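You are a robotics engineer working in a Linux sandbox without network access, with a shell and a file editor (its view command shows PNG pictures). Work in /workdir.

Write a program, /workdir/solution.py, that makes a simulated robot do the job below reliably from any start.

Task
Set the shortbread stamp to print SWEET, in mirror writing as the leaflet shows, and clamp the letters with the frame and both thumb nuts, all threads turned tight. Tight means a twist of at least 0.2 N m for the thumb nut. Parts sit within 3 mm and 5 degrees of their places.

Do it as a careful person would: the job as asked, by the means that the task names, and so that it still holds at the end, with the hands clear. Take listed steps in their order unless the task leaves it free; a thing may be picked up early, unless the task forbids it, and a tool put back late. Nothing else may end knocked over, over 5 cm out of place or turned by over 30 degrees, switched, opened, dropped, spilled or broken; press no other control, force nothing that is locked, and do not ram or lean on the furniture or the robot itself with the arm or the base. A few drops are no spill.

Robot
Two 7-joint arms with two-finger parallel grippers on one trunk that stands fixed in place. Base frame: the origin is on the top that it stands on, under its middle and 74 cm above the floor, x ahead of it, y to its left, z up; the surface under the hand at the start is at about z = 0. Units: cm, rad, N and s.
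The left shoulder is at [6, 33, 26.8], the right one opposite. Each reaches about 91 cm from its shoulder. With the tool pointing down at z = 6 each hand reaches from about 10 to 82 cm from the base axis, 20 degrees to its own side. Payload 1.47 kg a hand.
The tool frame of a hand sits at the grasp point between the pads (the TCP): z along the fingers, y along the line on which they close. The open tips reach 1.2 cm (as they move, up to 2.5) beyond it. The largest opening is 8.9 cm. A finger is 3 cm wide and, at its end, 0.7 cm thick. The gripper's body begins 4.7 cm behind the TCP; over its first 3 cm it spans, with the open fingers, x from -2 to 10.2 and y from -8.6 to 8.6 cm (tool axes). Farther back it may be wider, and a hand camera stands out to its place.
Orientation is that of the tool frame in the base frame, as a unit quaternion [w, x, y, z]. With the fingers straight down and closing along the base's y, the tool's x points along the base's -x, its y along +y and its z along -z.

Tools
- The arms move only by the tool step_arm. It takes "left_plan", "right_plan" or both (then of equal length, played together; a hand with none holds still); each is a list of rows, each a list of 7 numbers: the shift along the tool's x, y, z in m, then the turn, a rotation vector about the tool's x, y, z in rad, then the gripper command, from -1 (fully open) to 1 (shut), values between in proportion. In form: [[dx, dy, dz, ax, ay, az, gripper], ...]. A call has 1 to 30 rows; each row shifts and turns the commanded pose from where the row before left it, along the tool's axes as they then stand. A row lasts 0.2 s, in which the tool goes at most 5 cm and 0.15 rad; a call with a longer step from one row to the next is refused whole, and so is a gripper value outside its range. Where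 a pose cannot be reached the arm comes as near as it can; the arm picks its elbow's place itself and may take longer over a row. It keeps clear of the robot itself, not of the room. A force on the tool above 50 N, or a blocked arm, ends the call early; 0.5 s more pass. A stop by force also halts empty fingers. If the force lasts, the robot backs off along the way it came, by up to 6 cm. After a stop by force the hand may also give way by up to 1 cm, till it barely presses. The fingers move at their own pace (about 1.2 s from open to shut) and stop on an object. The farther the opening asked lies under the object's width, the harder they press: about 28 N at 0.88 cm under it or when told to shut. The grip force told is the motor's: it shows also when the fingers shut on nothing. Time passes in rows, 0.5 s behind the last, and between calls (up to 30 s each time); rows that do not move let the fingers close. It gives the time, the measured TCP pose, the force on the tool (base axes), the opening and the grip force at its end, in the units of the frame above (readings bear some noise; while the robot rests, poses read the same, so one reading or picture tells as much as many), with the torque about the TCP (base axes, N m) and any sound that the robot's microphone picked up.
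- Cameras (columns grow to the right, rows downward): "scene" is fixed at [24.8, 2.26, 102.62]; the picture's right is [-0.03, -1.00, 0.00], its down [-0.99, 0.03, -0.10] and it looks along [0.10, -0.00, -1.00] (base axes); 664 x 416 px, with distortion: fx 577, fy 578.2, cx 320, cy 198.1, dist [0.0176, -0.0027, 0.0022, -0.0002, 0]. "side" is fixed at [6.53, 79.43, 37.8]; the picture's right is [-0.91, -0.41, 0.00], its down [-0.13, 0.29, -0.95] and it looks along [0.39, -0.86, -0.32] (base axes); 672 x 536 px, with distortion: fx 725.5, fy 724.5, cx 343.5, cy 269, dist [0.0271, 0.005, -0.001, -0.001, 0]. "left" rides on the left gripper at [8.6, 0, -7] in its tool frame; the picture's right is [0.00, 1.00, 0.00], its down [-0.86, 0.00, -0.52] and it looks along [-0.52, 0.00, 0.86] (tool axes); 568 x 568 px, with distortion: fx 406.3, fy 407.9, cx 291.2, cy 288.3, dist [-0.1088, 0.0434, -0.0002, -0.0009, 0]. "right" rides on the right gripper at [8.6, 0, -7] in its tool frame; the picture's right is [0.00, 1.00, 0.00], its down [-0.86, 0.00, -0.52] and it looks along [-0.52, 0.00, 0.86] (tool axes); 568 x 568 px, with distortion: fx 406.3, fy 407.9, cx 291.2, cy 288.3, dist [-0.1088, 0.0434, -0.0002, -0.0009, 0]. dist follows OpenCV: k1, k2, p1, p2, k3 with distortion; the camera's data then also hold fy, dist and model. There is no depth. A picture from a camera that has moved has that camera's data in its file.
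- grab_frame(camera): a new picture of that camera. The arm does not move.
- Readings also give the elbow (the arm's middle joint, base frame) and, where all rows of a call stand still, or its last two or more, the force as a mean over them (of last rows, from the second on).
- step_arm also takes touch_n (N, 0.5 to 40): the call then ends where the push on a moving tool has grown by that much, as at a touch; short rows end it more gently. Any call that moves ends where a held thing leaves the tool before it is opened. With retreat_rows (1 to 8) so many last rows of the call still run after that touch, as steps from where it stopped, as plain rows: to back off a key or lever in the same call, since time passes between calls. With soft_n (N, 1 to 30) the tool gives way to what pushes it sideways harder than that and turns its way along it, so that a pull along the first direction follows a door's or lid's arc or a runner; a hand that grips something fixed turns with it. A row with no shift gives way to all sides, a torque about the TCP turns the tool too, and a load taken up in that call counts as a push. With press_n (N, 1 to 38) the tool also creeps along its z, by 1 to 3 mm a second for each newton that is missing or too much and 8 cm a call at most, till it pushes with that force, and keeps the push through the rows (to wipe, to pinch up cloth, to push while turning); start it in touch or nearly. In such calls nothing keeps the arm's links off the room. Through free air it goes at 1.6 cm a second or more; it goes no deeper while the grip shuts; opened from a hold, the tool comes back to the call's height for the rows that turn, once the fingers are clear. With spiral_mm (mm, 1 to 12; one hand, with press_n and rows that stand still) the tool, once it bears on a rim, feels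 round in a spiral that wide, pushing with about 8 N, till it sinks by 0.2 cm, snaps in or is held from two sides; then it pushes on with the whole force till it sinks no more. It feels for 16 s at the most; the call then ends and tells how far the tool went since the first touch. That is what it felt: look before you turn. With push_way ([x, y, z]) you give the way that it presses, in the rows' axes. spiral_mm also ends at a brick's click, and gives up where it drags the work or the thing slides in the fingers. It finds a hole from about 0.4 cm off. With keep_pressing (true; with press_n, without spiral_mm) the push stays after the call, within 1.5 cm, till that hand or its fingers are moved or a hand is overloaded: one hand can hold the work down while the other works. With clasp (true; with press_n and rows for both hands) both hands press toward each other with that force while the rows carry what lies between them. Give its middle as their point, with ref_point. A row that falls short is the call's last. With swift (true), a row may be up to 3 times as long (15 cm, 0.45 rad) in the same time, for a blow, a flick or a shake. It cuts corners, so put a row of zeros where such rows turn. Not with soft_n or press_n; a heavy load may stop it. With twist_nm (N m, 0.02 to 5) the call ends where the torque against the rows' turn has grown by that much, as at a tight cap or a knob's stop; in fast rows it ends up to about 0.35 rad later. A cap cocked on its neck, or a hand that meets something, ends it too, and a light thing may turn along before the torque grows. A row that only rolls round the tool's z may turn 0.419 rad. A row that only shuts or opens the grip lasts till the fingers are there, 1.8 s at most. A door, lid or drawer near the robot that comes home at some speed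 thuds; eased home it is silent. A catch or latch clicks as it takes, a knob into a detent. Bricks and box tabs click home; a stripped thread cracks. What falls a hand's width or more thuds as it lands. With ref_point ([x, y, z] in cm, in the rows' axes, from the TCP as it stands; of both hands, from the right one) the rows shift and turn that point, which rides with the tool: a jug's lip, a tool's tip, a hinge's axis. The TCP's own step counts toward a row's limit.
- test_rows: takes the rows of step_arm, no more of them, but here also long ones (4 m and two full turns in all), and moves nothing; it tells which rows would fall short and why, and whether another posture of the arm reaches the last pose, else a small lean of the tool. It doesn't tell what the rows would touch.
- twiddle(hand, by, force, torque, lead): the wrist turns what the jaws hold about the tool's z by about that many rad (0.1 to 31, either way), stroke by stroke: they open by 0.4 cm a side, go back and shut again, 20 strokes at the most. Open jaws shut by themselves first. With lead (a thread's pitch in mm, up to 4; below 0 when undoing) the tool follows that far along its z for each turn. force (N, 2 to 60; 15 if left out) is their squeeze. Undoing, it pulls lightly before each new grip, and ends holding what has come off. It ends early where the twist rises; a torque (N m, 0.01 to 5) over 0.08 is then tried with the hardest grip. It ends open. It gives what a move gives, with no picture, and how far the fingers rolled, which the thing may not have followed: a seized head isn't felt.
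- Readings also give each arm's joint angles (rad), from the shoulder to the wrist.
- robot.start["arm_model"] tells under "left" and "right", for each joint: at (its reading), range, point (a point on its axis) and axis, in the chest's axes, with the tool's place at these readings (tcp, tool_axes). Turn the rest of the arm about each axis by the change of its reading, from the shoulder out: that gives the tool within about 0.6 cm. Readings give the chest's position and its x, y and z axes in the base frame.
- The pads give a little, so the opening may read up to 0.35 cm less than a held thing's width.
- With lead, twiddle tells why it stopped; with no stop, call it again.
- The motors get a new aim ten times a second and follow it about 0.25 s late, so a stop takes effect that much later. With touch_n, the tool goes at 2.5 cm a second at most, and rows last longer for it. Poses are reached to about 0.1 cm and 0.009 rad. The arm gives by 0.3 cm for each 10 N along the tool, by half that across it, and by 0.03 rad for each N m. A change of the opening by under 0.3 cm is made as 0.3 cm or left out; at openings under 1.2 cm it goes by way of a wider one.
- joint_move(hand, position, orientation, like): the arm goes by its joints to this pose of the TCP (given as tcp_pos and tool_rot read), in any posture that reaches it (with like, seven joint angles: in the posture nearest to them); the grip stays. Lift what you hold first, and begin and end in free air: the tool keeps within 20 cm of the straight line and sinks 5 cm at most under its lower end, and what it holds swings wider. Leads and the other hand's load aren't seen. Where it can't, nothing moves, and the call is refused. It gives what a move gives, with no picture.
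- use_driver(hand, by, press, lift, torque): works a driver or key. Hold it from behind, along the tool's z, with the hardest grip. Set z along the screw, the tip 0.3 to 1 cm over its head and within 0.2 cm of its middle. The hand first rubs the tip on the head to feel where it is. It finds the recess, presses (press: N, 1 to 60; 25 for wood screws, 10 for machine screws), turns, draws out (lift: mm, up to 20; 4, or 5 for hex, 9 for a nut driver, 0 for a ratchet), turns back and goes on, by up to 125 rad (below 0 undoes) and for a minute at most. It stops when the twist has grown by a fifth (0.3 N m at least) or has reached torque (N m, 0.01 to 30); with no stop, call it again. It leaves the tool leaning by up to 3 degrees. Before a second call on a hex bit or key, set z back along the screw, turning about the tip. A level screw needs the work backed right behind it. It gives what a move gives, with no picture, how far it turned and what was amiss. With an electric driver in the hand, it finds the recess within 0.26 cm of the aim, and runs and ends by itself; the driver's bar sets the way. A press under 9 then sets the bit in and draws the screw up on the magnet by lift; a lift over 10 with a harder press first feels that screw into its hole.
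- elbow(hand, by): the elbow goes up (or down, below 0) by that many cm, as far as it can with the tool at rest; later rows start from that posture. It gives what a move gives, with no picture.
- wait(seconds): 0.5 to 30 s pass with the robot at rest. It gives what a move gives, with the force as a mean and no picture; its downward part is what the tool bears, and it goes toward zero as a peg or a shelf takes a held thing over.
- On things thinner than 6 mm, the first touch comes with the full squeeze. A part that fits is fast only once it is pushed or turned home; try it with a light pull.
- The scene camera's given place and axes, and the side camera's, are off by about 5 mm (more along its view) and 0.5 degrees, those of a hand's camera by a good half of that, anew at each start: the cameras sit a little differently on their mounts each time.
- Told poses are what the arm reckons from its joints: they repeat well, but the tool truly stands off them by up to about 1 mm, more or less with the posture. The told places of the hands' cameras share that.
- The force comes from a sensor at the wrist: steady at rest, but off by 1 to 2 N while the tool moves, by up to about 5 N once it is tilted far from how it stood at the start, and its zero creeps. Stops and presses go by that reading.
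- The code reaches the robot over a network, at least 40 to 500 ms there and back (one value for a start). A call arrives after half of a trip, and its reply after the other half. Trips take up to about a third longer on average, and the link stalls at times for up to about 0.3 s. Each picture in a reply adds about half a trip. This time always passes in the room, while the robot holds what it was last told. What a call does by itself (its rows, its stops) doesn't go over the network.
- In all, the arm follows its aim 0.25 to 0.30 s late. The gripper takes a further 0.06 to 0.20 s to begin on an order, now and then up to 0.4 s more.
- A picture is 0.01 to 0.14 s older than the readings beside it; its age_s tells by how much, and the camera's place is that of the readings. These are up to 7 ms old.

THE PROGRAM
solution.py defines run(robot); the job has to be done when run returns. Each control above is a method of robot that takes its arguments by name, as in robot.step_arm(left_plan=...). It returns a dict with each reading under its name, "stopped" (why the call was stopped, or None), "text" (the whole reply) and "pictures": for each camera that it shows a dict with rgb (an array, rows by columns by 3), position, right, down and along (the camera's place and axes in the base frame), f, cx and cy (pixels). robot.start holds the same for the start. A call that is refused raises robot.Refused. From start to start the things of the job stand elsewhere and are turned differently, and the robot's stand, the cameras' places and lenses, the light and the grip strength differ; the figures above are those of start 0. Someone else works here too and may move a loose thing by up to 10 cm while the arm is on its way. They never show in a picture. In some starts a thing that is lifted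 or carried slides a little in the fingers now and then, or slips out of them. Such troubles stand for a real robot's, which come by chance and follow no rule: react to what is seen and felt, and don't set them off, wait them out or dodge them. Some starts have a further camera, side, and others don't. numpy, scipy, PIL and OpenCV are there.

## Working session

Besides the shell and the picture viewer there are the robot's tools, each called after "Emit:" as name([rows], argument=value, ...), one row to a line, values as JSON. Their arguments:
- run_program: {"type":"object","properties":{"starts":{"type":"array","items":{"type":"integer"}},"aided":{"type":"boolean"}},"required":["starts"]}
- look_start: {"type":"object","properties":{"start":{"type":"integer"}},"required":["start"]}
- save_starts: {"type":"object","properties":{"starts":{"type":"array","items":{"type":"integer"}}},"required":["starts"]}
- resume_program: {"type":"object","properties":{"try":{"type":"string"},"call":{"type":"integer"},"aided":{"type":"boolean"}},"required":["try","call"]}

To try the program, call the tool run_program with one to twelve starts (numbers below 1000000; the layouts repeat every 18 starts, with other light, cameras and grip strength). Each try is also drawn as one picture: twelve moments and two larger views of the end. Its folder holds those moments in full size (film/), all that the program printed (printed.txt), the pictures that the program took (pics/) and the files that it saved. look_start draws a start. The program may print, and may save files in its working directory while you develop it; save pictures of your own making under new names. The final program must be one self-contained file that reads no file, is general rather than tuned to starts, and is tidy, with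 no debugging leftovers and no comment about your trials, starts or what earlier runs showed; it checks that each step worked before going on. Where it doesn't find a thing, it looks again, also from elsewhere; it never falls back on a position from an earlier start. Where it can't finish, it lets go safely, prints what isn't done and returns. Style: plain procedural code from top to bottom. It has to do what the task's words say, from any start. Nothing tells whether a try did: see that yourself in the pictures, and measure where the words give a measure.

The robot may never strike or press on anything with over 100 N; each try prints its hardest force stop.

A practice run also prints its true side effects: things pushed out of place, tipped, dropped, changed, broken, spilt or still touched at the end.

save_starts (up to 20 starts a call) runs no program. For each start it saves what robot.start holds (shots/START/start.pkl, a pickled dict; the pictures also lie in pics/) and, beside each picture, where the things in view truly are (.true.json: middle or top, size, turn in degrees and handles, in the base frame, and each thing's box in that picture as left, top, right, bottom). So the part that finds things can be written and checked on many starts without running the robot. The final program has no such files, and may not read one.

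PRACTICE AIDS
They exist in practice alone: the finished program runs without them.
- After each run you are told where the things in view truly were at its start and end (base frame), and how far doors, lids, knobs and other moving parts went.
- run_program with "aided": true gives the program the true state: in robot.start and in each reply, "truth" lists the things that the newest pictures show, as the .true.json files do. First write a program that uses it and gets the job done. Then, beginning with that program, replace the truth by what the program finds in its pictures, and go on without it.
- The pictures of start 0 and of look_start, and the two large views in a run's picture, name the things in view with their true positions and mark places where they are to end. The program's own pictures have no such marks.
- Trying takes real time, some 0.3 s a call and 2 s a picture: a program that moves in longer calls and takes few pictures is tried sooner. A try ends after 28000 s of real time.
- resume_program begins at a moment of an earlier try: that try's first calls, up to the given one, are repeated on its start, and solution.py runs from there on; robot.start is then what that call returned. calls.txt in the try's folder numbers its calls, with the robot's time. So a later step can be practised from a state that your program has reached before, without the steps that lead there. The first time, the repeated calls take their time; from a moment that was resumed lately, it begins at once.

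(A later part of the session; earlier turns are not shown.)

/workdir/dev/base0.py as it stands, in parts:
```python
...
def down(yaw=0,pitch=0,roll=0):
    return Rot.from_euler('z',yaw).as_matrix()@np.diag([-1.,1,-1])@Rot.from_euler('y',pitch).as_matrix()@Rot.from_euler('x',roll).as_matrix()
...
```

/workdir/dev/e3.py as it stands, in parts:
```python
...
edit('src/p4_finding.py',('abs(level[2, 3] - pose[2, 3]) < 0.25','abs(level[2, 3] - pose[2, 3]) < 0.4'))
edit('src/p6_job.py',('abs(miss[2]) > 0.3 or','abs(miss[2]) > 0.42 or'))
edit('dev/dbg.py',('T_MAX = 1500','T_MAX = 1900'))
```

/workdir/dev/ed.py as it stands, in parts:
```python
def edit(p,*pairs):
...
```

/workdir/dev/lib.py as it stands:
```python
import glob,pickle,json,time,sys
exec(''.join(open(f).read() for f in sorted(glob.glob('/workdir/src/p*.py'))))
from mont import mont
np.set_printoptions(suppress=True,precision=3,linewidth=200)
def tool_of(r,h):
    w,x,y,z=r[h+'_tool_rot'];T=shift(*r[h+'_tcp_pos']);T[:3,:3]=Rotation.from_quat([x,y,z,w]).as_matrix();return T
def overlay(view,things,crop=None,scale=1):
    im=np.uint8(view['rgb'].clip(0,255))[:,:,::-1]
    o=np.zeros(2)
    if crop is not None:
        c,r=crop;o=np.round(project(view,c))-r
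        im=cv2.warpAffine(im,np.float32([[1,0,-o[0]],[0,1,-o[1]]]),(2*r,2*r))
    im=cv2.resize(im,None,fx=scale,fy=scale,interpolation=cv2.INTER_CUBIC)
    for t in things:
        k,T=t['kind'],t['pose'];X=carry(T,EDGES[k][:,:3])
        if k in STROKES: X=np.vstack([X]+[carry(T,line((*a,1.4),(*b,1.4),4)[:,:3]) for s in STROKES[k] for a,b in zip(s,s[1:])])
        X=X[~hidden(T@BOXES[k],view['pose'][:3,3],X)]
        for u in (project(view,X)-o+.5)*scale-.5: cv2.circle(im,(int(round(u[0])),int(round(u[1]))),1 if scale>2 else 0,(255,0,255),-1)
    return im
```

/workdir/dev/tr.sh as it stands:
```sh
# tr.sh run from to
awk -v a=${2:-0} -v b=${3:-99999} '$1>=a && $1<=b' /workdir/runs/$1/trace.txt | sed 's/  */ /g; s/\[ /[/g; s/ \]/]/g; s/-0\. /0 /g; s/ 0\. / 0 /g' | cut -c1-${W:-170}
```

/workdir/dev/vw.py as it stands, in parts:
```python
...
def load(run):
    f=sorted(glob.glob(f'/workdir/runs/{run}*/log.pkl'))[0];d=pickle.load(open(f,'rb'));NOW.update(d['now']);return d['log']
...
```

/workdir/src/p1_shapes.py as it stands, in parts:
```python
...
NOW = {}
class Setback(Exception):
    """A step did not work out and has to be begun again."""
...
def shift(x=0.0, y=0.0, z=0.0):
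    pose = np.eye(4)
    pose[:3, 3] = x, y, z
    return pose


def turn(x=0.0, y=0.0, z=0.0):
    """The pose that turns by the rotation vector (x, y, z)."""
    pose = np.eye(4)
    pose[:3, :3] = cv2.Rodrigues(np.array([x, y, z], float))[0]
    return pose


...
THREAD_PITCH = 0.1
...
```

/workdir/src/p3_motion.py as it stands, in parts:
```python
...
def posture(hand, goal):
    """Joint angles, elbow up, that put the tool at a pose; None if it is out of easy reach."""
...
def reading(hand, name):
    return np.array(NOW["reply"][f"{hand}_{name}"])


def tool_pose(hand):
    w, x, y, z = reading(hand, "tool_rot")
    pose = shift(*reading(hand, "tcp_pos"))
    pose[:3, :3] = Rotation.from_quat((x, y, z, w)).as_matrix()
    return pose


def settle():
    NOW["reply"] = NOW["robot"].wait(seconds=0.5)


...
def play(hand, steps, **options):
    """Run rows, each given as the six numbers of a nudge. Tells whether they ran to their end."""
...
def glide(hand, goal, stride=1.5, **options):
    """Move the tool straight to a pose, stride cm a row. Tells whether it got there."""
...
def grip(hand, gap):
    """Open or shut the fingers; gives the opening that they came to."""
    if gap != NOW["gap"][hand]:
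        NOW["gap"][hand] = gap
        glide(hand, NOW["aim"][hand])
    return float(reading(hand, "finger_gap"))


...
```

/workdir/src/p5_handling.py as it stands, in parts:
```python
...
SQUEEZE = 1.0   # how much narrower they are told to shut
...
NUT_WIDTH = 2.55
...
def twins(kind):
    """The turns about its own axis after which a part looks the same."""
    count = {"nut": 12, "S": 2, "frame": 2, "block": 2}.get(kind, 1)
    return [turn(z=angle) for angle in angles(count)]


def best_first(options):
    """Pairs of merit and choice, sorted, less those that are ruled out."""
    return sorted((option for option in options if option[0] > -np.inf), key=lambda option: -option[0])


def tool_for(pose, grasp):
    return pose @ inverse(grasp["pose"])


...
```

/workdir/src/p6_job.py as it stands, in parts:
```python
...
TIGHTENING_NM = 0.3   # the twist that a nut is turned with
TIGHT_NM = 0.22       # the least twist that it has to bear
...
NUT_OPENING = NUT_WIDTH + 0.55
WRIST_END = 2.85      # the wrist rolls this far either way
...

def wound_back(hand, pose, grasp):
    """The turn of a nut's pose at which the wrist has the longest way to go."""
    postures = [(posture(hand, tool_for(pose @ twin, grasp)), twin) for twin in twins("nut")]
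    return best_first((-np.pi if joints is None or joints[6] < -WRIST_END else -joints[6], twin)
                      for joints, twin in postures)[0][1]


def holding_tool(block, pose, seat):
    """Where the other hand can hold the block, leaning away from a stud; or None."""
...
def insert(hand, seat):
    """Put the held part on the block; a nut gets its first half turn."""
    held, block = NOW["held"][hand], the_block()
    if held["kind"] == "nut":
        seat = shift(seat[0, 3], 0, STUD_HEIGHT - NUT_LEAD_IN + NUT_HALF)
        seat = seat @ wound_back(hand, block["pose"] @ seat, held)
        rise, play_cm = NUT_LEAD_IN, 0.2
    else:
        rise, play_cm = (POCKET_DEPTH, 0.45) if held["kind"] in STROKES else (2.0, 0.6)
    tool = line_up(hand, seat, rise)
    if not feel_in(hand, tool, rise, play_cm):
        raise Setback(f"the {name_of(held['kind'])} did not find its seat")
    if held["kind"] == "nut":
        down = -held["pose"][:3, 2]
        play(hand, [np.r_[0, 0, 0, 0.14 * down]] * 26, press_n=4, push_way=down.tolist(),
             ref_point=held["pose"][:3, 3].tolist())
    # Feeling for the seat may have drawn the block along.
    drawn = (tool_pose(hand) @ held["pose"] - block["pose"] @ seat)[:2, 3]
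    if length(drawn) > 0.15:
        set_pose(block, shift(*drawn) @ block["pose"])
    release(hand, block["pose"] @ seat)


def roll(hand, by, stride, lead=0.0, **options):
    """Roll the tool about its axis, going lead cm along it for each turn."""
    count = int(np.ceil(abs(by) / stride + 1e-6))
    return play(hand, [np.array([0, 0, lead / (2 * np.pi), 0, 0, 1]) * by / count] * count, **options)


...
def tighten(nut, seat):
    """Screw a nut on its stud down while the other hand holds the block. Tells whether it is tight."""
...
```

```bash
cd /workdir && grep -n "def twist_borne" -A75 runs/014_start6/solution.py | head -90; grep -n "def nut_tool" -A5 runs/014_start6/solution.py
```

```text
1691:def twist_borne(hand):
1692-    """Shut the fingers on the nut, turn it a little and give the greatest twist that it bears."""
1693-    settle()
1694-    free, most = reading(hand, "ft_torque")[2], 0.0
1695-    grip(hand, NUT_WIDTH - SQUEEZE)
1696-    for _ in range(16):
1697-        glide(hand, NOW["aim"][hand] @ turn(z=0.02))
1698-        most = max(most, reading(hand, "ft_torque")[2] - free)
1699-        if most > TIGHT_NM:
1700-            break
1701-    grip(hand, NUT_WIDTH + OPENING)
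1702-    return most
1703-
1704-
1705-def twiddle(hand, by):
1706-    """Screw the nut between the fingers down or up. Tells whether the twist stopped that."""
1707-    NOW["reply"] = NOW["robot"].twiddle(hand=hand, by=by, force=15, torque=TIGHTENING_NM + 0.3 * (by < 0),
1708-                                        lead=THREAD_MM * float(np.sign(by)))
1709-    NOW["aim"][hand] = tool_pose(hand)
1710-    NOW["gap"][hand] = float(reading(hand, "finger_gap"))
1711-    return bool(NOW["reply"]["stopped"])
1712-
1713-
1714-def tighten(nut, seat):
1715-    """Screw a nut that sits on its stud down and tight while the other hand holds the block."""
1716-    block = the_block()
1717-    hand = turner(block["pose"], seat)
1718-    helper, holding = OTHER[hand], holding_tool(block, block["pose"], seat)
1719-    if holding is None:
1720-        raise Setback("there is no room to hold the block")
1721-    home = (block["pose"] @ seat)[:3, 3]
1722-    nut["pose"] = shift(*home[:2], np.clip(nut["pose"][2, 3], home[2], home[2] + 0.65))
1723-    park(helper)
1724-    grip(hand, NUT_WIDTH + OPENING)
1725-    travel(hand, raised(nut_tool(nut["pose"][:3, 3]), HOVER))
1726-    grip(helper, 5.0 + OPENING)
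1727-    travel(helper, raised(holding, HOVER))
1728-    reach_round(helper, holding)
1729-    if abs(grip(helper, 5.0 - SQUEEZE) - 5.0) > 0.35:
1730-        raise Setback("the fingers did not shut on the block as they should")
1731-    sight(hand, nut)
1732-    reach_round(hand, nut_tool(nut["pose"][:3, 3]))
1733-    for _ in range(8):
1734-        left = tool_pose(hand)[2, 3] - nut_tool(home)[2, 3]
1735-        if left < -0.35:
1736-            break
1737-        if twiddle(hand, 15.0):
1738-            if reading(hand, "joint angles")[6] > 2.5:
1739-                glide(hand, NOW["aim"][hand] @ turn(z=-0.7))
1740-            if twist_borne(hand) > TIGHT_NM:
1741-                nut["tight"] = True
1742-                break
1743-    if "tight" in nut and tool_pose(hand)[2, 3] - nut_tool(home)[2, 3] > 0.3:
1744-        # It has jammed well above the frame: loosen it, so that it can be started anew.
1745-        del nut["tight"]
1746-        twiddle(hand, -8.0)
1747-    nut["pose"] = shift(z=tool_pose(hand)[2, 3] - nut_tool(nut["pose"][:3, 3])[2, 3]) @ nut["pose"]
1748-    for each, width in ((hand, NUT_WIDTH), (helper, 5.0)):
1749-        grip(each, width + OPENING)
1750-        glide(each, raised(NOW["aim"][each], HOVER), 0.7)
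1751-    park(helper)
1752-
1753-
1754-def mount(kind, seat):
1755-    """Do one step of the leaflet, until a close look shows the part in its seat."""
1756-    for _ in range(8):
1757-        thing = find(kind, (the_block()["pose"] @ seat)[:3, 3])
1758-        place = the_block()["pose"] @ seat
1759-        miss = min((offset(place, thing["pose"] @ twin) for twin in twins(kind)),
1760-                   key=lambda miss: abs(miss[5]))
1761-        if kind == "nut" and length(miss[:2]) < 0.4 and length(miss[3:5]) < 0.25:
1762-            if "tight" not in thing or miss[2] > 0.25:
1763-                thing.pop("tight", None)
1764-                tighten(thing, seat)
1765-                continue
1766-        elif length(miss[:2]) > 0.3 or abs(miss[2]) > 0.3 or length(miss[3:]) > (0.03 if kind == "frame" else 0.15):
1559:def nut_tool(point, yaw=0.0):
1560-    """The tool pose for turning a nut whose middle is at this point."""
1561-    return hand_down(*point, yaw) @ shift(z=0.08 - finger_reach(NUT_WIDTH))
1562-
1563-
1564-def holding_tool(block, pose, seat):
```

```bash
cd /workdir && sh dev/tr.sh 015_start7 640 905 | grep -v "torque grew" | head -70; grep -n "" runs/015_start7/calls.txt | sed -n '1,3p;330,345p' | cut -c1-200
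```

```text
640.8 sight #53 [-0.13 0.08 0 0. 0 0.]
646.8 roll True -0.54 [40.14 3.22 7.12] [0.4 0.3 -0.3] 0.0 -2.815 3.08 0.0
655.2 roll True 4.9 [40.11 3.21 7.06] [0.3 0.8 -0.2] 0.0 1.789 2.57 24.0
659.6 roll True -4.64 [40.1 3.21 7.11] [0.4 0.4 -0.3] 0.0 -2.574 3.04 0.1
667.5 roll True 4.9 [40.12 3.2 7.06] [0.2 -2.1 -0.2] -0.02 2.026 2.45 22.8
672.0 roll True -4.88 [40.11 3.29 7.1] [0.5 0.4 -0.4] 0.0 -2.534 3.08 0.1
680.0 roll True 4.9 [40.14 3.21 7.09] [0.4 0.9 -0.3] -0.01 2.047 2.52 23.6
684.5 roll True -4.9 [40.11 3.21 7.12] [0. 0.5 -0.5] -0.01 -2.534 3.13 0.1
693.0 roll True 4.9 [40.17 3.2 7.12] [-0.2 1.1 -0.4] 0.0 2.063 2.57 25.9
697.4 roll True -4.91 [40.19 3.14 7.19] [0.3 0.4 -0.3] 0.0 -2.546 3.16 0.0
706.0 roll True 4.9 [40.17 3.22 7.08] [0.2 0.4 -0.4] -0.02 2.047 2.57 25.3
711.2 roll True -4.9 [40.16 3.15 7.13] [0.4 0.4 -0.4] 0.0 -2.557 3.13 0.0
718.7 roll True 4.9 [40.18 3.17 7.1] [0. 0.4 -0.3] -0.03 2.044 2.45 23.2
723.5 roll True -4.89 [40.18 3.2 7.18] [0.3 0.5 -0.4] 0.0 -2.531 3.08 0.1
724.7 > ['tighten'] step_arm stopped in row 1 (right hand): the held thing left the tool
726.5 SETBACK tighten the fingers did not shut on the nut as they should
787.8 survey #58 block [40.2 10.8 3.2 -89.8 1.5] 0.00; L [49.5 38.4 2.2 -0.7 0.] 0.04; A [40.9 43.9 2.2 -90.9 0.] 0.09; nut [49.7 11.7 1.4 -0.7 0.] 0.04; nut [40.3 2.9 2.
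808.5 inspect_plate #60 block [40.22 10.85 3.21 -89.75 0.31]
815.5 track #62 True 0.86 [-0.03 0 -0.02 0 0 0.03]
815.5 find #62 nut [40.3 3.1 4.3 -90. 0.8] 0.11 False [0.02 0.02 0.07]
844.5 sight #63 [-0.12 0.04 0 0. 0 0.]
851.2 roll True -0.54 [40.16 3.12 6.64] [0.5 0.4 -0.4] 0.0 -2.82 3.13 0.1
858.7 roll True 4.9 [40.06 3.16 6.58] [-0.3 2.6 -0.4] 0.04 1.751 2.45 23.6
862.9 roll True -4.6 [40.05 3.18 6.62] [0.2 0.3 -0.5] 0.0 -2.538 3.08 0.1
866.8 roll False 4.9 [40.17 3.13 6.62] [1.1 1.1 -0.5] -0.09 -2.22 2.45 22.8
875.0 roll True 1.7 [40.07 3.15 6.59] [-0.4 0.5 -0.3] 0.09 -0.627 2.57 24.7
878.5 roll True -2.22 [40.09 3.09 6.62] [0.2 0.4 -0.7] 0.0 -2.712 3.04 0.1
882.0 roll False 4.9 [40.12 3.18 6.65] [0.8 0.9 -0.5] 0.05 -2.705 2.45 23.3
883.2 roll False 1.7 [40.11 3.18 6.64] [0.6 0.5 -0.5] 0.04 -2.665 2.48 23.4
885.4 roll True -0.19 [40.1 3.2 6.66] [0.4 0.4 -0.5] 0.0 -2.834 3.08 0.2
889.0 roll False 4.9 [40.13 3.2 6.65] [0.5 0.9 -0.5] 0.02 -2.693 2.45 22.0
890.2 roll False 1.7 [40.14 3.2 6.65] [0.2 0.8 -0.5] 0.04 -2.632 2.48 27.9
892.3 roll True -0.22 [40.1 3.23 6.66] [0.2 0.5 -0.4] 0.0 -2.841 3.08 0.0
896.1 roll False 4.9 [40.15 3.19 6.65] [0.3 0.3 -0.2] 0.06 -2.649 2.45 22.2
897.2 roll False 1.7 [40.15 3.2 6.65] [0.4 1. -0.5] 0.05 -2.63 2.48 27.4
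899.5 roll True -0.22 [40.13 3.24 6.67] [0. 0.4 -0.5] 0.0 -2.836 3.08 0.0
903.5 roll False 4.9 [40.16 3.21 6.68] [0.7 0.5 -0.4] 0.07 -2.642 2.45 23.1
904.6 roll False 1.7 [40.15 3.21 6.68] [0.5 0.4 -0.4] 0.04 -2.604 2.48 22.7
1:1 7.8 s joint_move
2:2 10.8 s joint_move
3:3 18.1 s joint_move
330:330 729.8 s step_arm
331:331 730.9 s step_arm
332:332 733.0 s step_arm
333:333 734.2 s step_arm
334:334 739.5 s joint_move
335:335 743.0 s joint_move
336:336 744.5 s step_arm
337:337 752.1 s joint_move
338:338 753.4 s wait
339:339 753.6 s grab_frame
340:340 761.8 s joint_move
341:341 763.0 s wait
342:342 763.2 s grab_frame
343:343 766.0 s joint_move
344:344 767.2 s wait
345:345 767.6 s grab_frame
```

```bash
cd /workdir && for s in 4 5 7 8 9 10 12 15 17; do echo -n "== $s: "; sh dev/tr.sh 015_start$s | grep -E " roll (True|False) 1.7 " | awk '{n[$3]++; f+=$NF; c++; if($NF>m)m=$NF} END {print "stops",n["False"],"through",n["True"],"force",f/c, m}'; sh dev/tr.sh 015_start$s | grep -E "SETBACK|real" | cut -c1-110 | tail -4; done
```

```text
== 4: stops 50 through 3 force 24.8264 28.2
122.1 SETBACK take/sight the S tile has moved
331.2 SETBACK insert/line_up something is in the way on the block
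1051.3 SETBACK tighten the fingers did not shut on the nut as they should
1901.0 real 3482 cpu 209
== 5: stops 86 through 3 force 23.3079 28.2
774.5 SETBACK tighten the fingers did not shut on the nut as they should
1903.3 real 3756 cpu 199
== 7: stops 77 through 8 force 23.5741 28.3
726.5 SETBACK tighten the fingers did not shut on the nut as they should
1900.2 real 3935 cpu 177
== 8: stops 12 through 27 force 18.6051 20.9
111.3 SETBACK lay_block/relay/take/reach_round the fingers met something on their way down
963.6 SETBACK tighten the fingers did not shut on the nut as they should
1906.8 real 3775 cpu 182
== 9: 519.8 SETBACK take the fingers did not shut on the frame as they should
613.9 SETBACK take/sight the frame has moved
711.8 SETBACK take the fingers did not shut on the frame as they should
711.8 real 1021 cpu 131
== 10: stops 72 through 3 force 24.5653 28.3
822.7 SETBACK tighten the fingers did not shut on the nut as they should
1900.9 real 3761 cpu 188
== 12: stops 78 through 3 force 23.7 27.8
1224.4 SETBACK find/inspect the block is not where it was
1594.1 SETBACK find/inspect the block is not where it was
1901.2 real 3822 cpu 189
== 15: stops 39 through 34 force 19.3589 22.0
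1901.1 real 4068 cpu 175
== 17: stops 43 through 8 force 24.4667 27.9
630.8 SETBACK relay/take/sight the nut has moved
1900.5 real 3530 cpu 215awk: cmd. line:1: fatal: division by zero attempted
```

```bash
cd /workdir && W=260 sh dev/tr.sh 015_start12 | grep -v " roll \|torque grew" | head -90
```

```text
43.2 survey #4 block [36.4 7.7 3.1 -18.1 5.] 0.00; frame [49.6 -8.4 2.6 -90.4 2.1] 0.00; E [33.1 24.1 1.4 -54.4 0.] 0.07; T [45.4 27.9 2.2 -135.1 0.] 0.05; E [50.8 52. 1.4 174.9 0.] 0.10; W [42.1 34. 2.2 50.1 0.] 0.04; L [49.9 36.6 2.2 -0.5 0.] 0.06; A [41.4 4
76.9 inspect_plate #6 block [36.43 7.77 3.02 -17.97 4.36]
84.1 track #7 True 0.98 [0 0.04 0.04 0 0 -0.02]
84.1 sight #7 [0 0.04 0.04 0 0 -0.02]
92.8 take left block gap 4.99 27.0 [0. 0 0.59] q7 -2.653
99.1 check_hold #8 [-0.01 0 0. -0.43 0.09 -0.04]
108.4 put_down left [40.59 9.18 3.2 89.47 0.]
118.3 inspect_plate #10 block [40.6 9.12 3.14 89.42 0.18]
126.0 find #12 S [31.2 16.9 1.4 10.5 0.] 0.11 True 
138.8 sight #13 [-0.07 -0.01 0 0 0 -1.09]
146.6 take left S gap 1.79 28.2 [-0.8 0 2.38] q7 0.696
152.8 check_hold #14 [0.02 0 0.03 -0.02 -1.49 0.06]
152.8 track #14 True 0.98 [-0.03 -0.01 -0.03 0 0. 0.02]
160.4 feel_in True [-0.03 0.01 -0.04 0.02 -0.03 0.2]
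176.8 track #16 True 0.91 [0.04 0 -0.04 0 0. -0.03]
176.8 find #16 S [40.5 5.2 3.8 88.2 1.1] 0.10 False [-0.02 -0.06 0.07]
196.4 find #18 W [42. 34. 2.2 51.3 0.] 0.10 True 
211.3 sight #19 [0.01 0 0 0 0 2.05]
219.5 take left W gap 1.79 23.3 [-0.8 0 2.38] q7 -2.232
229.1 check_hold #20 [-0.01 0 -0.04 0.02 -0.22 -0.05]
229.1 track #20 True 0.94 [-0.04 -0.01 0.01 0 0. -0.01]
235.1 > ['feel_in'] step_arm pressed
238.7 feel_in True [-0.05 0.06 -0.03 -0.02 -0.38 -0.06]
254.0 track #22 True 0.95 [0.07 0.03 0.01 0 0 -0.01]
254.0 find #22 W [40.6 7.1 3.9 -90.6 0.8] 0.13 False [0.02 -0.1 0.17]
266.2 find #24 E [33.1 24.1 1.4 -54.2 0.] 0.07 True 
281.1 sight #25 [-0.13 0 0. 0 0 0.43]
289.0 take left E gap 1.79 26.5 [-0.8 0 2.38] q7 2.485
294.4 check_hold #26 [0.03 0 0.01 -0.01 -0.39 0.01]
294.4 track #26 True 0.97 [-0.03 -0.01 -0.01 0 0 -0.04]
300.5 > ['feel_in'] step_arm pressed
304.0 feel_in True [-0.04 0.09 -0.05 0.01 -0.06 -0.25]
319.7 track #28 True 0.91 [0.08 0.05 0.01 0 0. -0.09]
319.7 find #28 E [40.7 9. 3.8 -90.5 1.9] 0.14 False [0.06 -0.07 0.04]
343.3 find #30 E [50.8 52. 1.4 170.5 0.] 0.13 True 
356.8 sight #31 [-0.18 -0.04 0 0 0 1.26]
365.1 take left E gap 1.79 24.8 [-0.8 0 2.38] q7 -0.539
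372.5 check_hold #32 [0.02 0 0.23 0 -1.34 -0.]
372.5 track #32 True 0.95 [-0.05 0.01 -0.01 0 0 0.03]
378.1 > ['feel_in'] step_arm pressed
381.6 > ['feel_in'] step_arm the left tool went since the first touch: [-0.24, 0.39, -0.76] | stopped in row 1 (left hand): it sank and bears again, or is held from two sides
386.9 feel_in True [0.27 -0.08 -0.32 -0.95 0.61 -0.39]
403.4 track #34 True 0.92 [0.23 0.04 0.02 0 0. -0.05]
403.4 find #34 E [40.6 11.1 3.6 -90. 0.9] 0.10 False [0 -0.2 -0.14]
426.0 find #36 T [45.4 27.9 2.2 -136.8 0.] 0.10 True 
436.8 sight #37 [-0.05 0.01 0 0 0 -0.02]
444.7 take left T gap 1.79 27.7 [-0.8 0 2.38] q7 0.867
450.4 check_hold #38 [0 0 0.03 0.01 -1.24 -0.02]
450.4 track #38 True 0.9 [-0.05 0.01 0 0 0 0.02]
456.2 > ['feel_in'] step_arm pressed
459.8 feel_in True [-0.03 0.06 -0.07 0.16 -0.27 0.1]
476.9 track #40 True 0.9 [0.08 0.04 0 0. 0 -0.14]
476.9 find #40 T [40.8 13. 3.9 -90.6 1.2] 0.12 False [0.04 -0.08 0.11]
492.3 inspect_plate #42 frame [49.71 -8.33 2.51 -90.26 0.14]
492.3 find #42 frame [49.7 -8.3 2.5 -90.3 0.1] 0.00 None 
500.6 track #43 True 1.0 [-0.03 0.06 -0.04 0 0 -0.]
500.6 sight #43 [-0.03 0.06 -0.04 0 0 -0.]
509.4 take right frame gap 4.39 26.1 [0. 0 1.72] q7 -1.049
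513.7 check_hold #44 [0.04 -0.02 -0.07 0.41 -0.39 0.02]
513.7 track #44 True 0.8 [-0.13 0.03 0.01 0 0. 0.07]
522.0 > ['feel_in'] step_arm pressed
525.5 feel_in True [0.05 0.11 -0.11 -0.24 -0.07 0.07]
541.4 inspect_plate #46 frame [40.82 9.18 3.66 -90.98 0.21]
541.4 find #46 frame [40.8 9.2 3.7 -91. 0.2] 0.00 None [0.07 -0.07 -0.01]
554.2 find #48 nut [41. -10.4 1.4 -90.5 0.] 0.07 True 
566.0 sight #49 [0.03 0.03 0 0 0 0.]
573.9 take right nut gap 2.55 24.4 [0. 0 2.22] q7 -2.555
578.5 check_hold #50 [-0.08 0 0.06 -0.03 0.97 0.]
578.5 track #50 True 0.81 [-0.02 0.09 -0.01 0 0 -0.02]
583.5 > ['feel_in'] step_arm pressed
587.0 > ['feel_in'] step_arm the right tool went since the first touch: [-1.23, 0.24, -0.54]
602.8 feel_in True [1.16 0.28 0.02 0.14 -0.29 1.35]
602.8 > ['insert'] step_arm pressed
626.2 track #52 True 0.84 [0.08 0.34 0.02 0 0 -3.59]
626.2 find #52 nut [39.5 1.6 4.8 -90.5 2.] 0.05 False [-0.16 -0.06 0.56]
656.3 sight #53 [0.04 0.11 0 0. 0 -0.]
849.1 track #55 True 0.83 [0.03 -0.01 0.01 0 0 -0.72]
849.1 find #55 nut [39.4 1.6 4.2 -90.5 2.7] 0.08 False [-0.11 -0.02 -0.01]
867.8 find #57 nut [43. -15.7 1.4 -90.5 0.] 0.07 True 
884.1 sight #58 [-0.09 -0.09 0 0 0. 0.]
893.0 take left nut gap 2.55 24.4 [0. 0 2.22] q7 -2.717
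899.1 check_hold #59 [-0.01 0 -0.05 0.03 0.59 0.]
899.1 track #59 True 0.86 [-0.02 0.01 0 0 0 -0.]
905.5 > ['feel_in'] step_arm pressed
909.0 feel_in True [-0.04 -0.05 0.13 -0.16 0.14 0.14]
909.0 > ['insert'] step_arm left hand out of reach, approached as far as the arm can: row 2 (row 2: joint 7 at its end (1 is at the shoulder); short by 0.0 cm and 0.017 rad) pressed
921.6 track #61 True 0.8 [-0.03 0.3 0.01 0 0. 1.43]
921.6 find #61 nut [40.8 17.1 4.8 -90.5 1.6] 0.05 False [0. -0.07 0.57]
949.1 sight #62 [-0.09 -0.03 0 0 0. 0.]
957.4 > ['roll'] step_arm stops so far: 1, the hardest at 63 N | stopped in row 2 (left hand): the force on the tool passed its limit at 63 N (the readings are from after the stop)
```

```bash
cd /workdir && python - <<'E'
import pickle,glob,numpy as np
f=sorted(glob.glob('shots/*/start.pkl'))[0];s=pickle.load(open(f,'rb'))
for h in('left','right'):
    m=s['arm_model'][h]; print(h,np.round(np.dot(m['axis'][6],np.array(m['tool_axes'])[2]),3),m['range'])
E
W=260 sh dev/tr.sh 015_start12 940 1010 | head -20
for r in runs/014_* runs/015_*; do r=$(basename $r); sh dev/tr.sh $r | awk -v r=$r '/ take /{k=$4; h=$3} k=="nut" && /feel_in|check_hold|insert/{print r, h, $0}' | grep -v "step_arm pressed" | cut -c1-150; done
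```

```text
left -1.0 [[-3.05433, 3.05433], [-2.02458, 2.05949], [-3.05433, 3.05433], [-0.05236, 3.15905], [-3.05433, 3.05433], [-1.65806, 3.10669], [-3.05433, 3.05433]]
right 1.0 [[-3.05433, 3.05433], [-2.02458, 2.05949], [-3.05433, 3.05433], [-0.05236, 3.15905], [-3.05433, 3.05433], [-1.65806, 3.10669], [-3.05433, 3.05433]]
949.1 sight #62 [-0.09 -0.03 0 0 0. 0.]
954.9 roll True -0.13 [40.8 17.14 7.14] [0.5 0.3 -0.3] 0.02 -2.592 3.07 0.1
957.4 > ['roll'] step_arm stops so far: 1, the hardest at 63 N | stopped in row 2 (left hand): the force on the tool passed its limit at 63 N (the readings are from after the stop)
960.1 roll False 4.9 [40.75 17.12 6.3] [-3.3 -1. 10.3] 0.0 -2.447 2.44 27.2
960.1 > ['roll'] step_arm left hand out of reach, approached as far as the arm can: row 25 (row 25: joint 7 at its end (1 is at the shoulder); short by 0.1 cm and 0.052 rad) | stops so far: 1, the hardest at 63 N
966.7 roll False 1.7 [40.7 17.15 6.32] [-0.8 4.1 2.] 0.02 -3.061 2.44 26.4
966.7 > ['tighten'] step_arm stops so far: 1, the hardest at 63 N
968.4 > ['roll'] step_arm left hand out of reach, approached as far as the arm can: row 1 (row 1: joint 7 at its end (1 is at the shoulder); short by 0.1 cm and 0.209 rad) | stops so far: 1, the hardest at 63 N
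969.3 roll False 0.21 [40.7 17.15 6.31] [0.4 0.1 -0.3] 0.03 -3.061 3.12 0.0
969.3 > ['tighten'] wait stops so far: 1, the hardest at 63 N
970.5 > ['tighten'] step_arm stops so far: 1, the hardest at 63 N
972.0 > ['roll'] step_arm left hand out of reach, approached as far as the arm can: row 1 (row 1: joint 7 at its end (1 is at the shoulder); short by 0.0 cm and 0.244 rad) | stops so far: 1, the hardest at 63 N
972.9 roll False 4.9 [40.72 17.15 6.32] [1.3 0.5 -0.1] 0.04 -3.061 2.44 22.5
972.9 > ['roll'] step_arm left hand out of reach, approached as far as the arm can: row 1 (row 1: joint 7 at its end (1 is at the shoulder); short by 0.0 cm and 0.052 rad) | stops so far: 1, the hardest at 63 N
973.8 roll False 1.7 [40.71 17.15 6.32] [1.1 0.7 0.] 0.04 -3.061 2.44 22.4
973.8 > ['tighten'] step_arm stops so far: 1, the hardest at 63 N
974.9 > ['roll'] step_arm left hand out of reach, approached as far as the arm can: row 1 (row 1: joint 7 at its end (1 is at the shoulder); short by 0.0 cm and 0.209 rad) | stops so far: 1, the hardest at 63 N
975.9 roll False 0.21 [40.71 17.15 6.31] [0.4 0.1 -0.3] 0.03 -3.061 3.12 0.0
975.9 > ['tighten'] wait stops so far: 1, the hardest at 63 N
977.0 > ['tighten'] step_arm stops so far: 1, the hardest at 63 N
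014_start0 right 782.6 check_hold #70 [0 -0.06 0.08 -1.76 0.03 -0.]
014_start0 right 788.0 > ['feel_in'] step_arm the right tool went since the first touch: [-0.42, 0.28, -0.46] | stopped in row 1 (right hand): it sank
014_start0 right 799.2 feel_in True [0.45 0.23 0.04 0.71 0.44 2.18]
014_start0 right 1157.8 check_hold #89 [0.01 0 0.01 0.01 -1.14 0.]
014_start0 left 1219.1 check_hold #93 [0 0 0 -1.33 0.03 -0.]
014_start0 left 1225.0 feel_in True [-0.02 0.03 0 0.22 0.16 0.13]
014_start0 left 1225.0 > ['insert'] step_arm left hand out of reach, approached as far as the arm can: row 9 (row 9: joint 7 at its end (1 is at the s
014_start0 left 1297.9 check_hold #97 [0. 0 0. 0 0 -0.]
014_start1 right 637.8 check_hold #60 [0. 0.03 -0.05 -0.55 0.07 0.]
014_start1 right 643.6 feel_in True [-0.05 -0.04 0.04 0.05 0.09 -0.04]
014_start1 left 946.7 check_hold #69 [0 0.01 0.02 -1.04 0.05 0.]
014_start1 left 951.6 > ['feel_in'] step_arm the left tool went since the first touch: [0.23, 0.41, -0.08] | stopped in row 1 (left hand): it sank and
014_start1 left 961.4 feel_in True [-0.26 0.4 0.08 -0.03 0.01 1.98]
014_start1 left 961.4 > ['insert'] step_arm left hand out of reach, approached as far as the arm can: row 8 (row 8: joint 7 at its end (1 is at the sh
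014_start16 right 1186.8 check_hold #100 [0 0 -0.01 -0.24 -0.01 0.]
014_start16 right 1193.3 feel_in True [-0.05 0.01 -0.01 -0.11 0.35 -0.12]
014_start3 right 842.0 check_hold #93 [0. -0.01 -0.04 -0.38 -0.04 0.]
014_start3 right 846.7 > ['feel_in'] step_arm the right tool went since the first touch: [-0.63, 0.12, -0.2]
014_start3 right 864.2 feel_in True [0.65 0.15 0.25 0.4 0.15 3.62]
014_start6 right 933.7 check_hold #88 [0.01 -0.03 0.02 -1.03 -0.01 -0.]
014_start6 right 938.9 feel_in True [-0.06 -0.01 -0.03 -0.01 -0.11 -0.04]
014_start6 left 1283.6 check_hold #97 [0. -0.02 0.03 -0.91 0.03 -0.]
014_start6 left 1289.2 feel_in True [0. 0.01 -0.01 0.3 0.21 0.03]
014_start6 left 1289.2 > ['insert'] step_arm left hand out of reach, approached as far as the arm can: row 2 (row 2: joint 7 at its end (1 is at the s
015_start10 right 654.6 check_hold #54 [0. 0 0 -0.1 1.08 0.]
015_start10 right 664.3 feel_in True [-0.04 -0.01 -0.04 0.15 0.02 0.19]
015_start10 left 1089.7 check_hold #73 [0.03 0 -0.02 0.07 1.01 -0.]
015_start10 left 1096.7 feel_in True [0.02 0.01 0.01 -0.06 0.06 0.12]
015_start10 left 1096.7 > ['insert'] step_arm left hand out of reach, approached as far as the arm can: row 12 (row 12: joint 7 at its end (1 is at th
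015_start12 right 578.5 check_hold #50 [-0.08 0 0.06 -0.03 0.97 0.]
015_start12 right 587.0 > ['feel_in'] step_arm the right tool went since the first touch: [-1.23, 0.24, -0.54]
015_start12 right 602.8 feel_in True [1.16 0.28 0.02 0.14 -0.29 1.35]
015_start12 left 899.1 check_hold #59 [-0.01 0 -0.05 0.03 0.59 0.]
015_start12 left 909.0 feel_in True [-0.04 -0.05 0.13 -0.16 0.14 0.14]
015_start12 left 909.0 > ['insert'] step_arm left hand out of reach, approached as far as the arm can: row 2 (row 2: joint 7 at its end (1 is at the s
015_start15 right 578.2 check_hold #54 [0.01 0 0.02 0.01 0.28 0.]
015_start15 right 584.5 feel_in True [-0.01 -0.03 0 -0.23 -0.18 -0.14]
015_start15 left 1633.7 check_hold #75 [0. -0.04 0 4.77 0.22 0.]
015_start15 left 1673.8 check_hold #79 [-0.02 -0.01 0.03 0.03 0.5 -0.]
015_start15 left 1682.2 feel_in True [-0.15 -0.07 -0.02 0.15 -0.32 -0.05]
015_start15 left 1682.2 > ['insert'] step_arm left hand out of reach, approached as far as the arm can: row 4 (row 4: joint 7 at its end (1 is at the 
015_start17 right 764.9 check_hold #60 [0 0.02 0.08 -0.34 0 -0.]
015_start17 right 827.1 check_hold #64 [0.01 0 0 -0.02 0.9 -0.]
015_start17 right 834.9 feel_in True [0 -0.03 0.03 0 -0.04 -0.17]
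015_start17 right 1337.8 check_hold #76 [-0.03 0 0.07 -0.18 5.18 0.]
015_start17 left 1403.0 check_hold #80 [-0.05 -0.01 0.02 0.11 1.28 -0.01]
015_start17 left 1410.8 feel_in True [0.02 0.01 0.02 0.1 0.27 -0.05]
015_start17 left 1410.8 > ['insert'] step_arm left hand out of reach, approached as far as the arm can: row 8 (row 8: joint 7 at its end (1 is at the 
015_start4 right 869.4 check_hold #68 [0.01 0 -0.02 0 1.08 -0.]
015_start4 right 876.7 feel_in True [0.03 0 -0.02 0.02 0.14 0.13]
015_start4 left 1385.1 check_hold #87 [-0.01 0 0 -0.05 1.13 0.]
015_start4 left 1392.7 feel_in True [-0.04 -0.05 -0.03 -0.11 -0.09 -0.09]
015_start4 left 1392.7 > ['insert'] step_arm left hand out of reach, approached as far as the arm can: row 5 (row 5: joint 7 at its end (1 is at the s
015_start5 right 575.0 check_hold #50 [0.01 0 -0.02 0.04 0.96 -0.]
015_start5 right 581.5 feel_in True [-0.03 0.02 -0.02 -0.27 0.06 0.04]
015_start5 left 978.2 check_hold #69 [0. 0 -0.05 0.04 0.34 -0.]
015_start5 left 984.3 feel_in True [-0.01 0 0.08 -0.23 0.17 -0.26]
015_start5 left 984.3 > ['insert'] step_arm left hand out of reach, approached as far as the arm can: row 12 (row 12: joint 7 at its end (1 is at the 
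015_start7 right 581.5 check_hold #50 [-0.03 0 -0.02 -0.04 0.44 0.]
015_start7 right 588.1 feel_in True [0.03 -0.01 0.01 0.04 0.21 -0.07]
015_start7 left 1235.8 check_hold #72 [0.01 0.01 0.04 0.01 0.85 -0.]
015_start7 left 1242.0 feel_in True [-0.09 0.03 0.01 -0.13 0.05 0.18]
015_start7 left 1242.0 > ['insert'] step_arm left hand out of reach, approached as far as the arm can: row 3 (row 3: joint 7 at its end (1 is at the s
015_start8 right 764.8 check_hold #58 [0.02 0 0 -0.04 0.88 0.]
015_start8 right 775.6 > ['feel_in'] step_arm the right tool went since the first touch: [0.09, 0.03, -0.48]
015_start8 right 792.8 feel_in True [-0.17 -0.05 0.12 -0.28 -0.52 -0.11]
015_start8 left 1873.2 check_hold #83 [0 0 0 -0.02 0.86 0.]
015_start8 left 1883.7 feel_in True [-0.06 -0.03 0.07 -0.02 0.06 -0.18]
015_start8 left 1883.7 > ['insert'] step_arm left hand out of reach, approached as far as the arm can: row 10 (row 10: joint 7 at its end (1 is at the
```

```bash
cd /workdir && cat > dev/e1.py <<'E'
from ed import edit
edit('src/p6_job.py',
('def wound_back(', 'def holding_tool(', '''def wrist_angle(hand, joints):
    """The angle of the last joint, counted the way that a nut is tightened."""
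    model = NOW["arms"][hand]
    return joints[6] * np.sign(np.dot(model["axis"][6], model["tool_axes"][2]))


def wound_back(hand, pose, grasp):
    """The turn of a nut's pose at which the wrist has the longest way to go."""
    rated = []
    for twin in twins("nut"):
        joints = posture(hand, tool_for(pose @ twin, grasp))
        angle = np.pi if joints is None else wrist_angle(hand, joints)
        rated.append((-angle if angle > -WRIST_END else -np.pi, twin))
    return best_first(rated)[0][1]


def roll_left(hand):
    """How far the wrist can still roll the way that a nut is tightened."""
    return WRIST_END - wrist_angle(hand, reading(hand, "joint angles"))


'''),
('''        play(hand, [np.r_[0, 0, 0, 0.14 * down]] * 26, press_n=4, push_way=down.tolist(),
             ref_point=held["pose"][:3, 3].tolist())''',
'''        play(hand, [np.r_[0, 0, 0, 0.14 * down]] * int(np.clip(roll_left(hand) / 0.14, 1, 26)),
             press_n=4, push_way=down.tolist(), ref_point=held["pose"][:3, 3].tolist())'''),
('def roll(hand, by', 'def tighten(', '''def roll(hand, by, stride, **options):
    """Roll the tool about its axis, stride rad a row. Tells whether it went all the way."""
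    goal, count = NOW["aim"][hand] @ turn(z=by), int(abs(by) / stride) + 1
    there = play(hand, [np.array([0, 0, 0, 0, 0, by / count])] * count, **options)
    settle()
    NOW["aim"][hand] = goal if there else tool_pose(hand)
    return there


def bears_twist(hand, free):
    """Turn on in small steps. Tells whether the wrist, at rest, feels the twist of a tight nut."""
    for _ in range(30):
        glide(hand, NOW["aim"][hand] @ turn(z=0.025))
        if reading(hand, "ft_torque")[2] - free > TIGHT_NM:
            return True
    return False


def screw_down(hand, lowest):
    """Turn the nut between the fingers, stroke by stroke. Tells whether it has come tight.

    The tool follows it down, but not below the given height.
    """
    height, snug = NOW["aim"][hand][2, 3], False
    for _ in range(12):
        roll(hand, roll_left(hand) - 2 * WRIST_END, 0.4)
        glide(hand, shift(z=height - NOW["aim"][hand][2, 3]) @ NOW["aim"][hand])
        free = reading(hand, "ft_torque")[2]
        if abs(grip(hand, NUT_WIDTH - SQUEEZE) - NUT_WIDTH) > 0.3:
            raise Setback("the fingers did not shut on the nut as they should")
        if snug:
            roll(hand, 1.5, 0.06, twist_nm=TIGHTENING_NM)
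            if bears_twist(hand, free):
                return True
        snug = not roll(hand, roll_left(hand), 0.25, twist_nm=0.1)
        height = max(lowest, height - THREAD_PITCH * (2 * WRIST_END - roll_left(hand)) / (2 * np.pi))
        grip(hand, NUT_OPENING)
    return False


'''))
E
cat dev/ed.py; cd /workdir && PYTHONPATH=dev python dev/e1.py; W=400 sh dev/tr.sh 015_start14 | head; cat runs/015_start14/printed.txt; cat dev/vw.py
```

```text
def edit(p,*pairs):
    p='/workdir/'+p;s=open(p).read()
    for pr in pairs:
        if len(pr)==2:
            assert s.count(pr[0])==1,(p,pr[0],s.count(pr[0])); s=s.replace(*pr)
        else:
            a=s.index(pr[0]);b=s.index(pr[1],a) if pr[1] else len(s); s=s[:a]+pr[2]+s[b:]
    open(p,'w').write(s)
0.0 SETBACK clear_hands/park the left hand finds no free way
0.0 SETBACK clear_hands/park the left hand finds no free way
0.0 SETBACK clear_hands/park the left hand finds no free way
0.0 SETBACK clear_hands/park the left hand finds no free way
0.0 SETBACK clear_hands/park the left hand finds no free way
0.0 SETBACK clear_hands/park the left hand finds no free way
0.0 SETBACK clear_hands/park the left hand finds no free way
0.0 SETBACK clear_hands/park the left hand finds no free way
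0.0 SETBACK clear_hands/park the left hand finds no free way
0.0 real 1 cpu 1
Looking again: the left hand finds no free way.
Looking again: the left hand finds no free way.
Looking again: the left hand finds no free way.
Looking again: the left hand finds no free way.
Looking again: the left hand finds no free way.
Looking again: the left hand finds no free way.
Looking again: the left hand finds no free way.
Looking again: the left hand finds no free way.
Not done: S tile, W tile, E tile, E tile, T tile, frame, nut, nut.
from lib import *
def load(run):
    f=sorted(glob.glob(f'/workdir/runs/{run}*/log.pkl'))[0];d=pickle.load(open(f,'rb'));NOW.update(d['now']);return d['log']
def V(l):
    NOW['reply']=l['reply'];return hand_view(l['hand'],l['picture'])
def allthings(l,v):
    return l.get('things',[])+[dict(t,pose=v['tool']@t['pose']) for h,t in l.get('held',{}).items() if t and h==l['hand']]
```

```bash
cd /workdir && W=520 sh dev/tr.sh 015_start9 0 60;  W=520 sh dev/tr.sh 015_start9 470 | head -50
```

```text
46.3 survey #4 block [37.3 15.1 3.1 -90.1 0.8] 0.00; frame [44.5 -6.5 2.4 -90.2 1.2] 0.00; S [33.6 27.8 2.2 19.5 0.] 0.07; E [41.5 45.7 2.2 76.5 0.] 0.09; W [35.9 47.6 2.2 -15.8 0.] 0.06; L [44.3 38.6 2.2 -1.2 0.] 0.05; A [35.7 44. 2.2 -91. 0.] 0.18; E [30.1 17.7 0.8 119.4 90.] 0.03; T [44.3 16.3 2.2 83.7 0.] 0.05; nut [39.9 -19.3 1.4 -2.6 0.] 0.03; nut [33.7 -18.2 1.4 3.7 0.] 0.15; nut [32.9 -18.5 0.5 -5. 0.] 0.03
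486.0 track #40 True 0.9 [-0.06 -0.02 0 0 0 -0.04]
486.0 find #40 T [37.2 18.9 3.9 -89.1 2.2] 0.17 False [-0.09 0.07 0.1]
504.7 inspect_plate #42 frame [44.18 -6.5 3.64 -89.94 0.59]
504.7 find #42 frame [44.2 -6.5 3.6 -89.9 0.6] 0.00 None 
512.6 track #43 True 0.67 [-0.93 0.45 -0.03 0 0. -0.03]
512.6 sight #43 [-0.93 0.45 -0.03 0 0. -0.03]
519.8 SETBACK take the fingers did not shut on the frame as they should
568.6 survey #48 block [37.3 15. 3.2 -89.9 4.8] 0.00; frame [44.1 -6.6 3.6 -89.9 0.9] 0.00; L [44.3 38.5 2.2 -1.3 0.] 0.05; A [35.6 43.5 2.2 -69.8 0.] 0.17; nut [39.8 -19. 1.4 -4. 0.] 0.06; nut [33.7 -17.9 1.4 5.5 0.] 0.12; nut [39.5 -20.1 0.5 -2.6 0.] 0.05
594.1 inspect_plate #50 block [37.31 14.99 3.11 -89.94 0.7]
605.9 inspect_plate #52 frame [44.16 -6.61 3.79 -89.94 0.84]
605.9 find #52 frame [44.2 -6.6 3.8 -89.9 0.8] 0.00 None 
613.9 track #53 False 0 [0. 0 0. 0 0. 0.]
613.9 SETBACK take/sight the frame has moved
652.0 survey #58 block [37.4 15. 3.2 -89.9 4.8] 0.00; frame [44.2 -6.3 3.6 -90. 0.9] 0.00; L [44.4 38.5 2.2 -0.3 0.] 0.05; A [35.6 43.6 2.2 -69.4 0.] 0.17; nut [39.6 -20.2 0.5 -2. 0.] 0.04; nut [33.3 -18.7 1.4 -0.9 0.] 0.14; E [36.8 18.9 2.2 -87. 0.] 0.20
681.0 inspect_plate #60 block [37.36 14.97 3.17 -89.94 0.32]
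697.7 inspect_plate #62 frame [44.26 -6.32 3.71 -89.92 0.06]
697.7 find #62 frame [44.3 -6.3 3.7 -89.9 0.1] 0.00 None 
705.0 track #63 True 0.53 [-0.82 0.39 -0.02 0 0 0.29]
705.0 sight #63 [-0.82 0.39 -0.02 0 0 0.29]
711.8 SETBACK take the fingers did not shut on the frame as they should
711.8 real 1021 cpu 131
```

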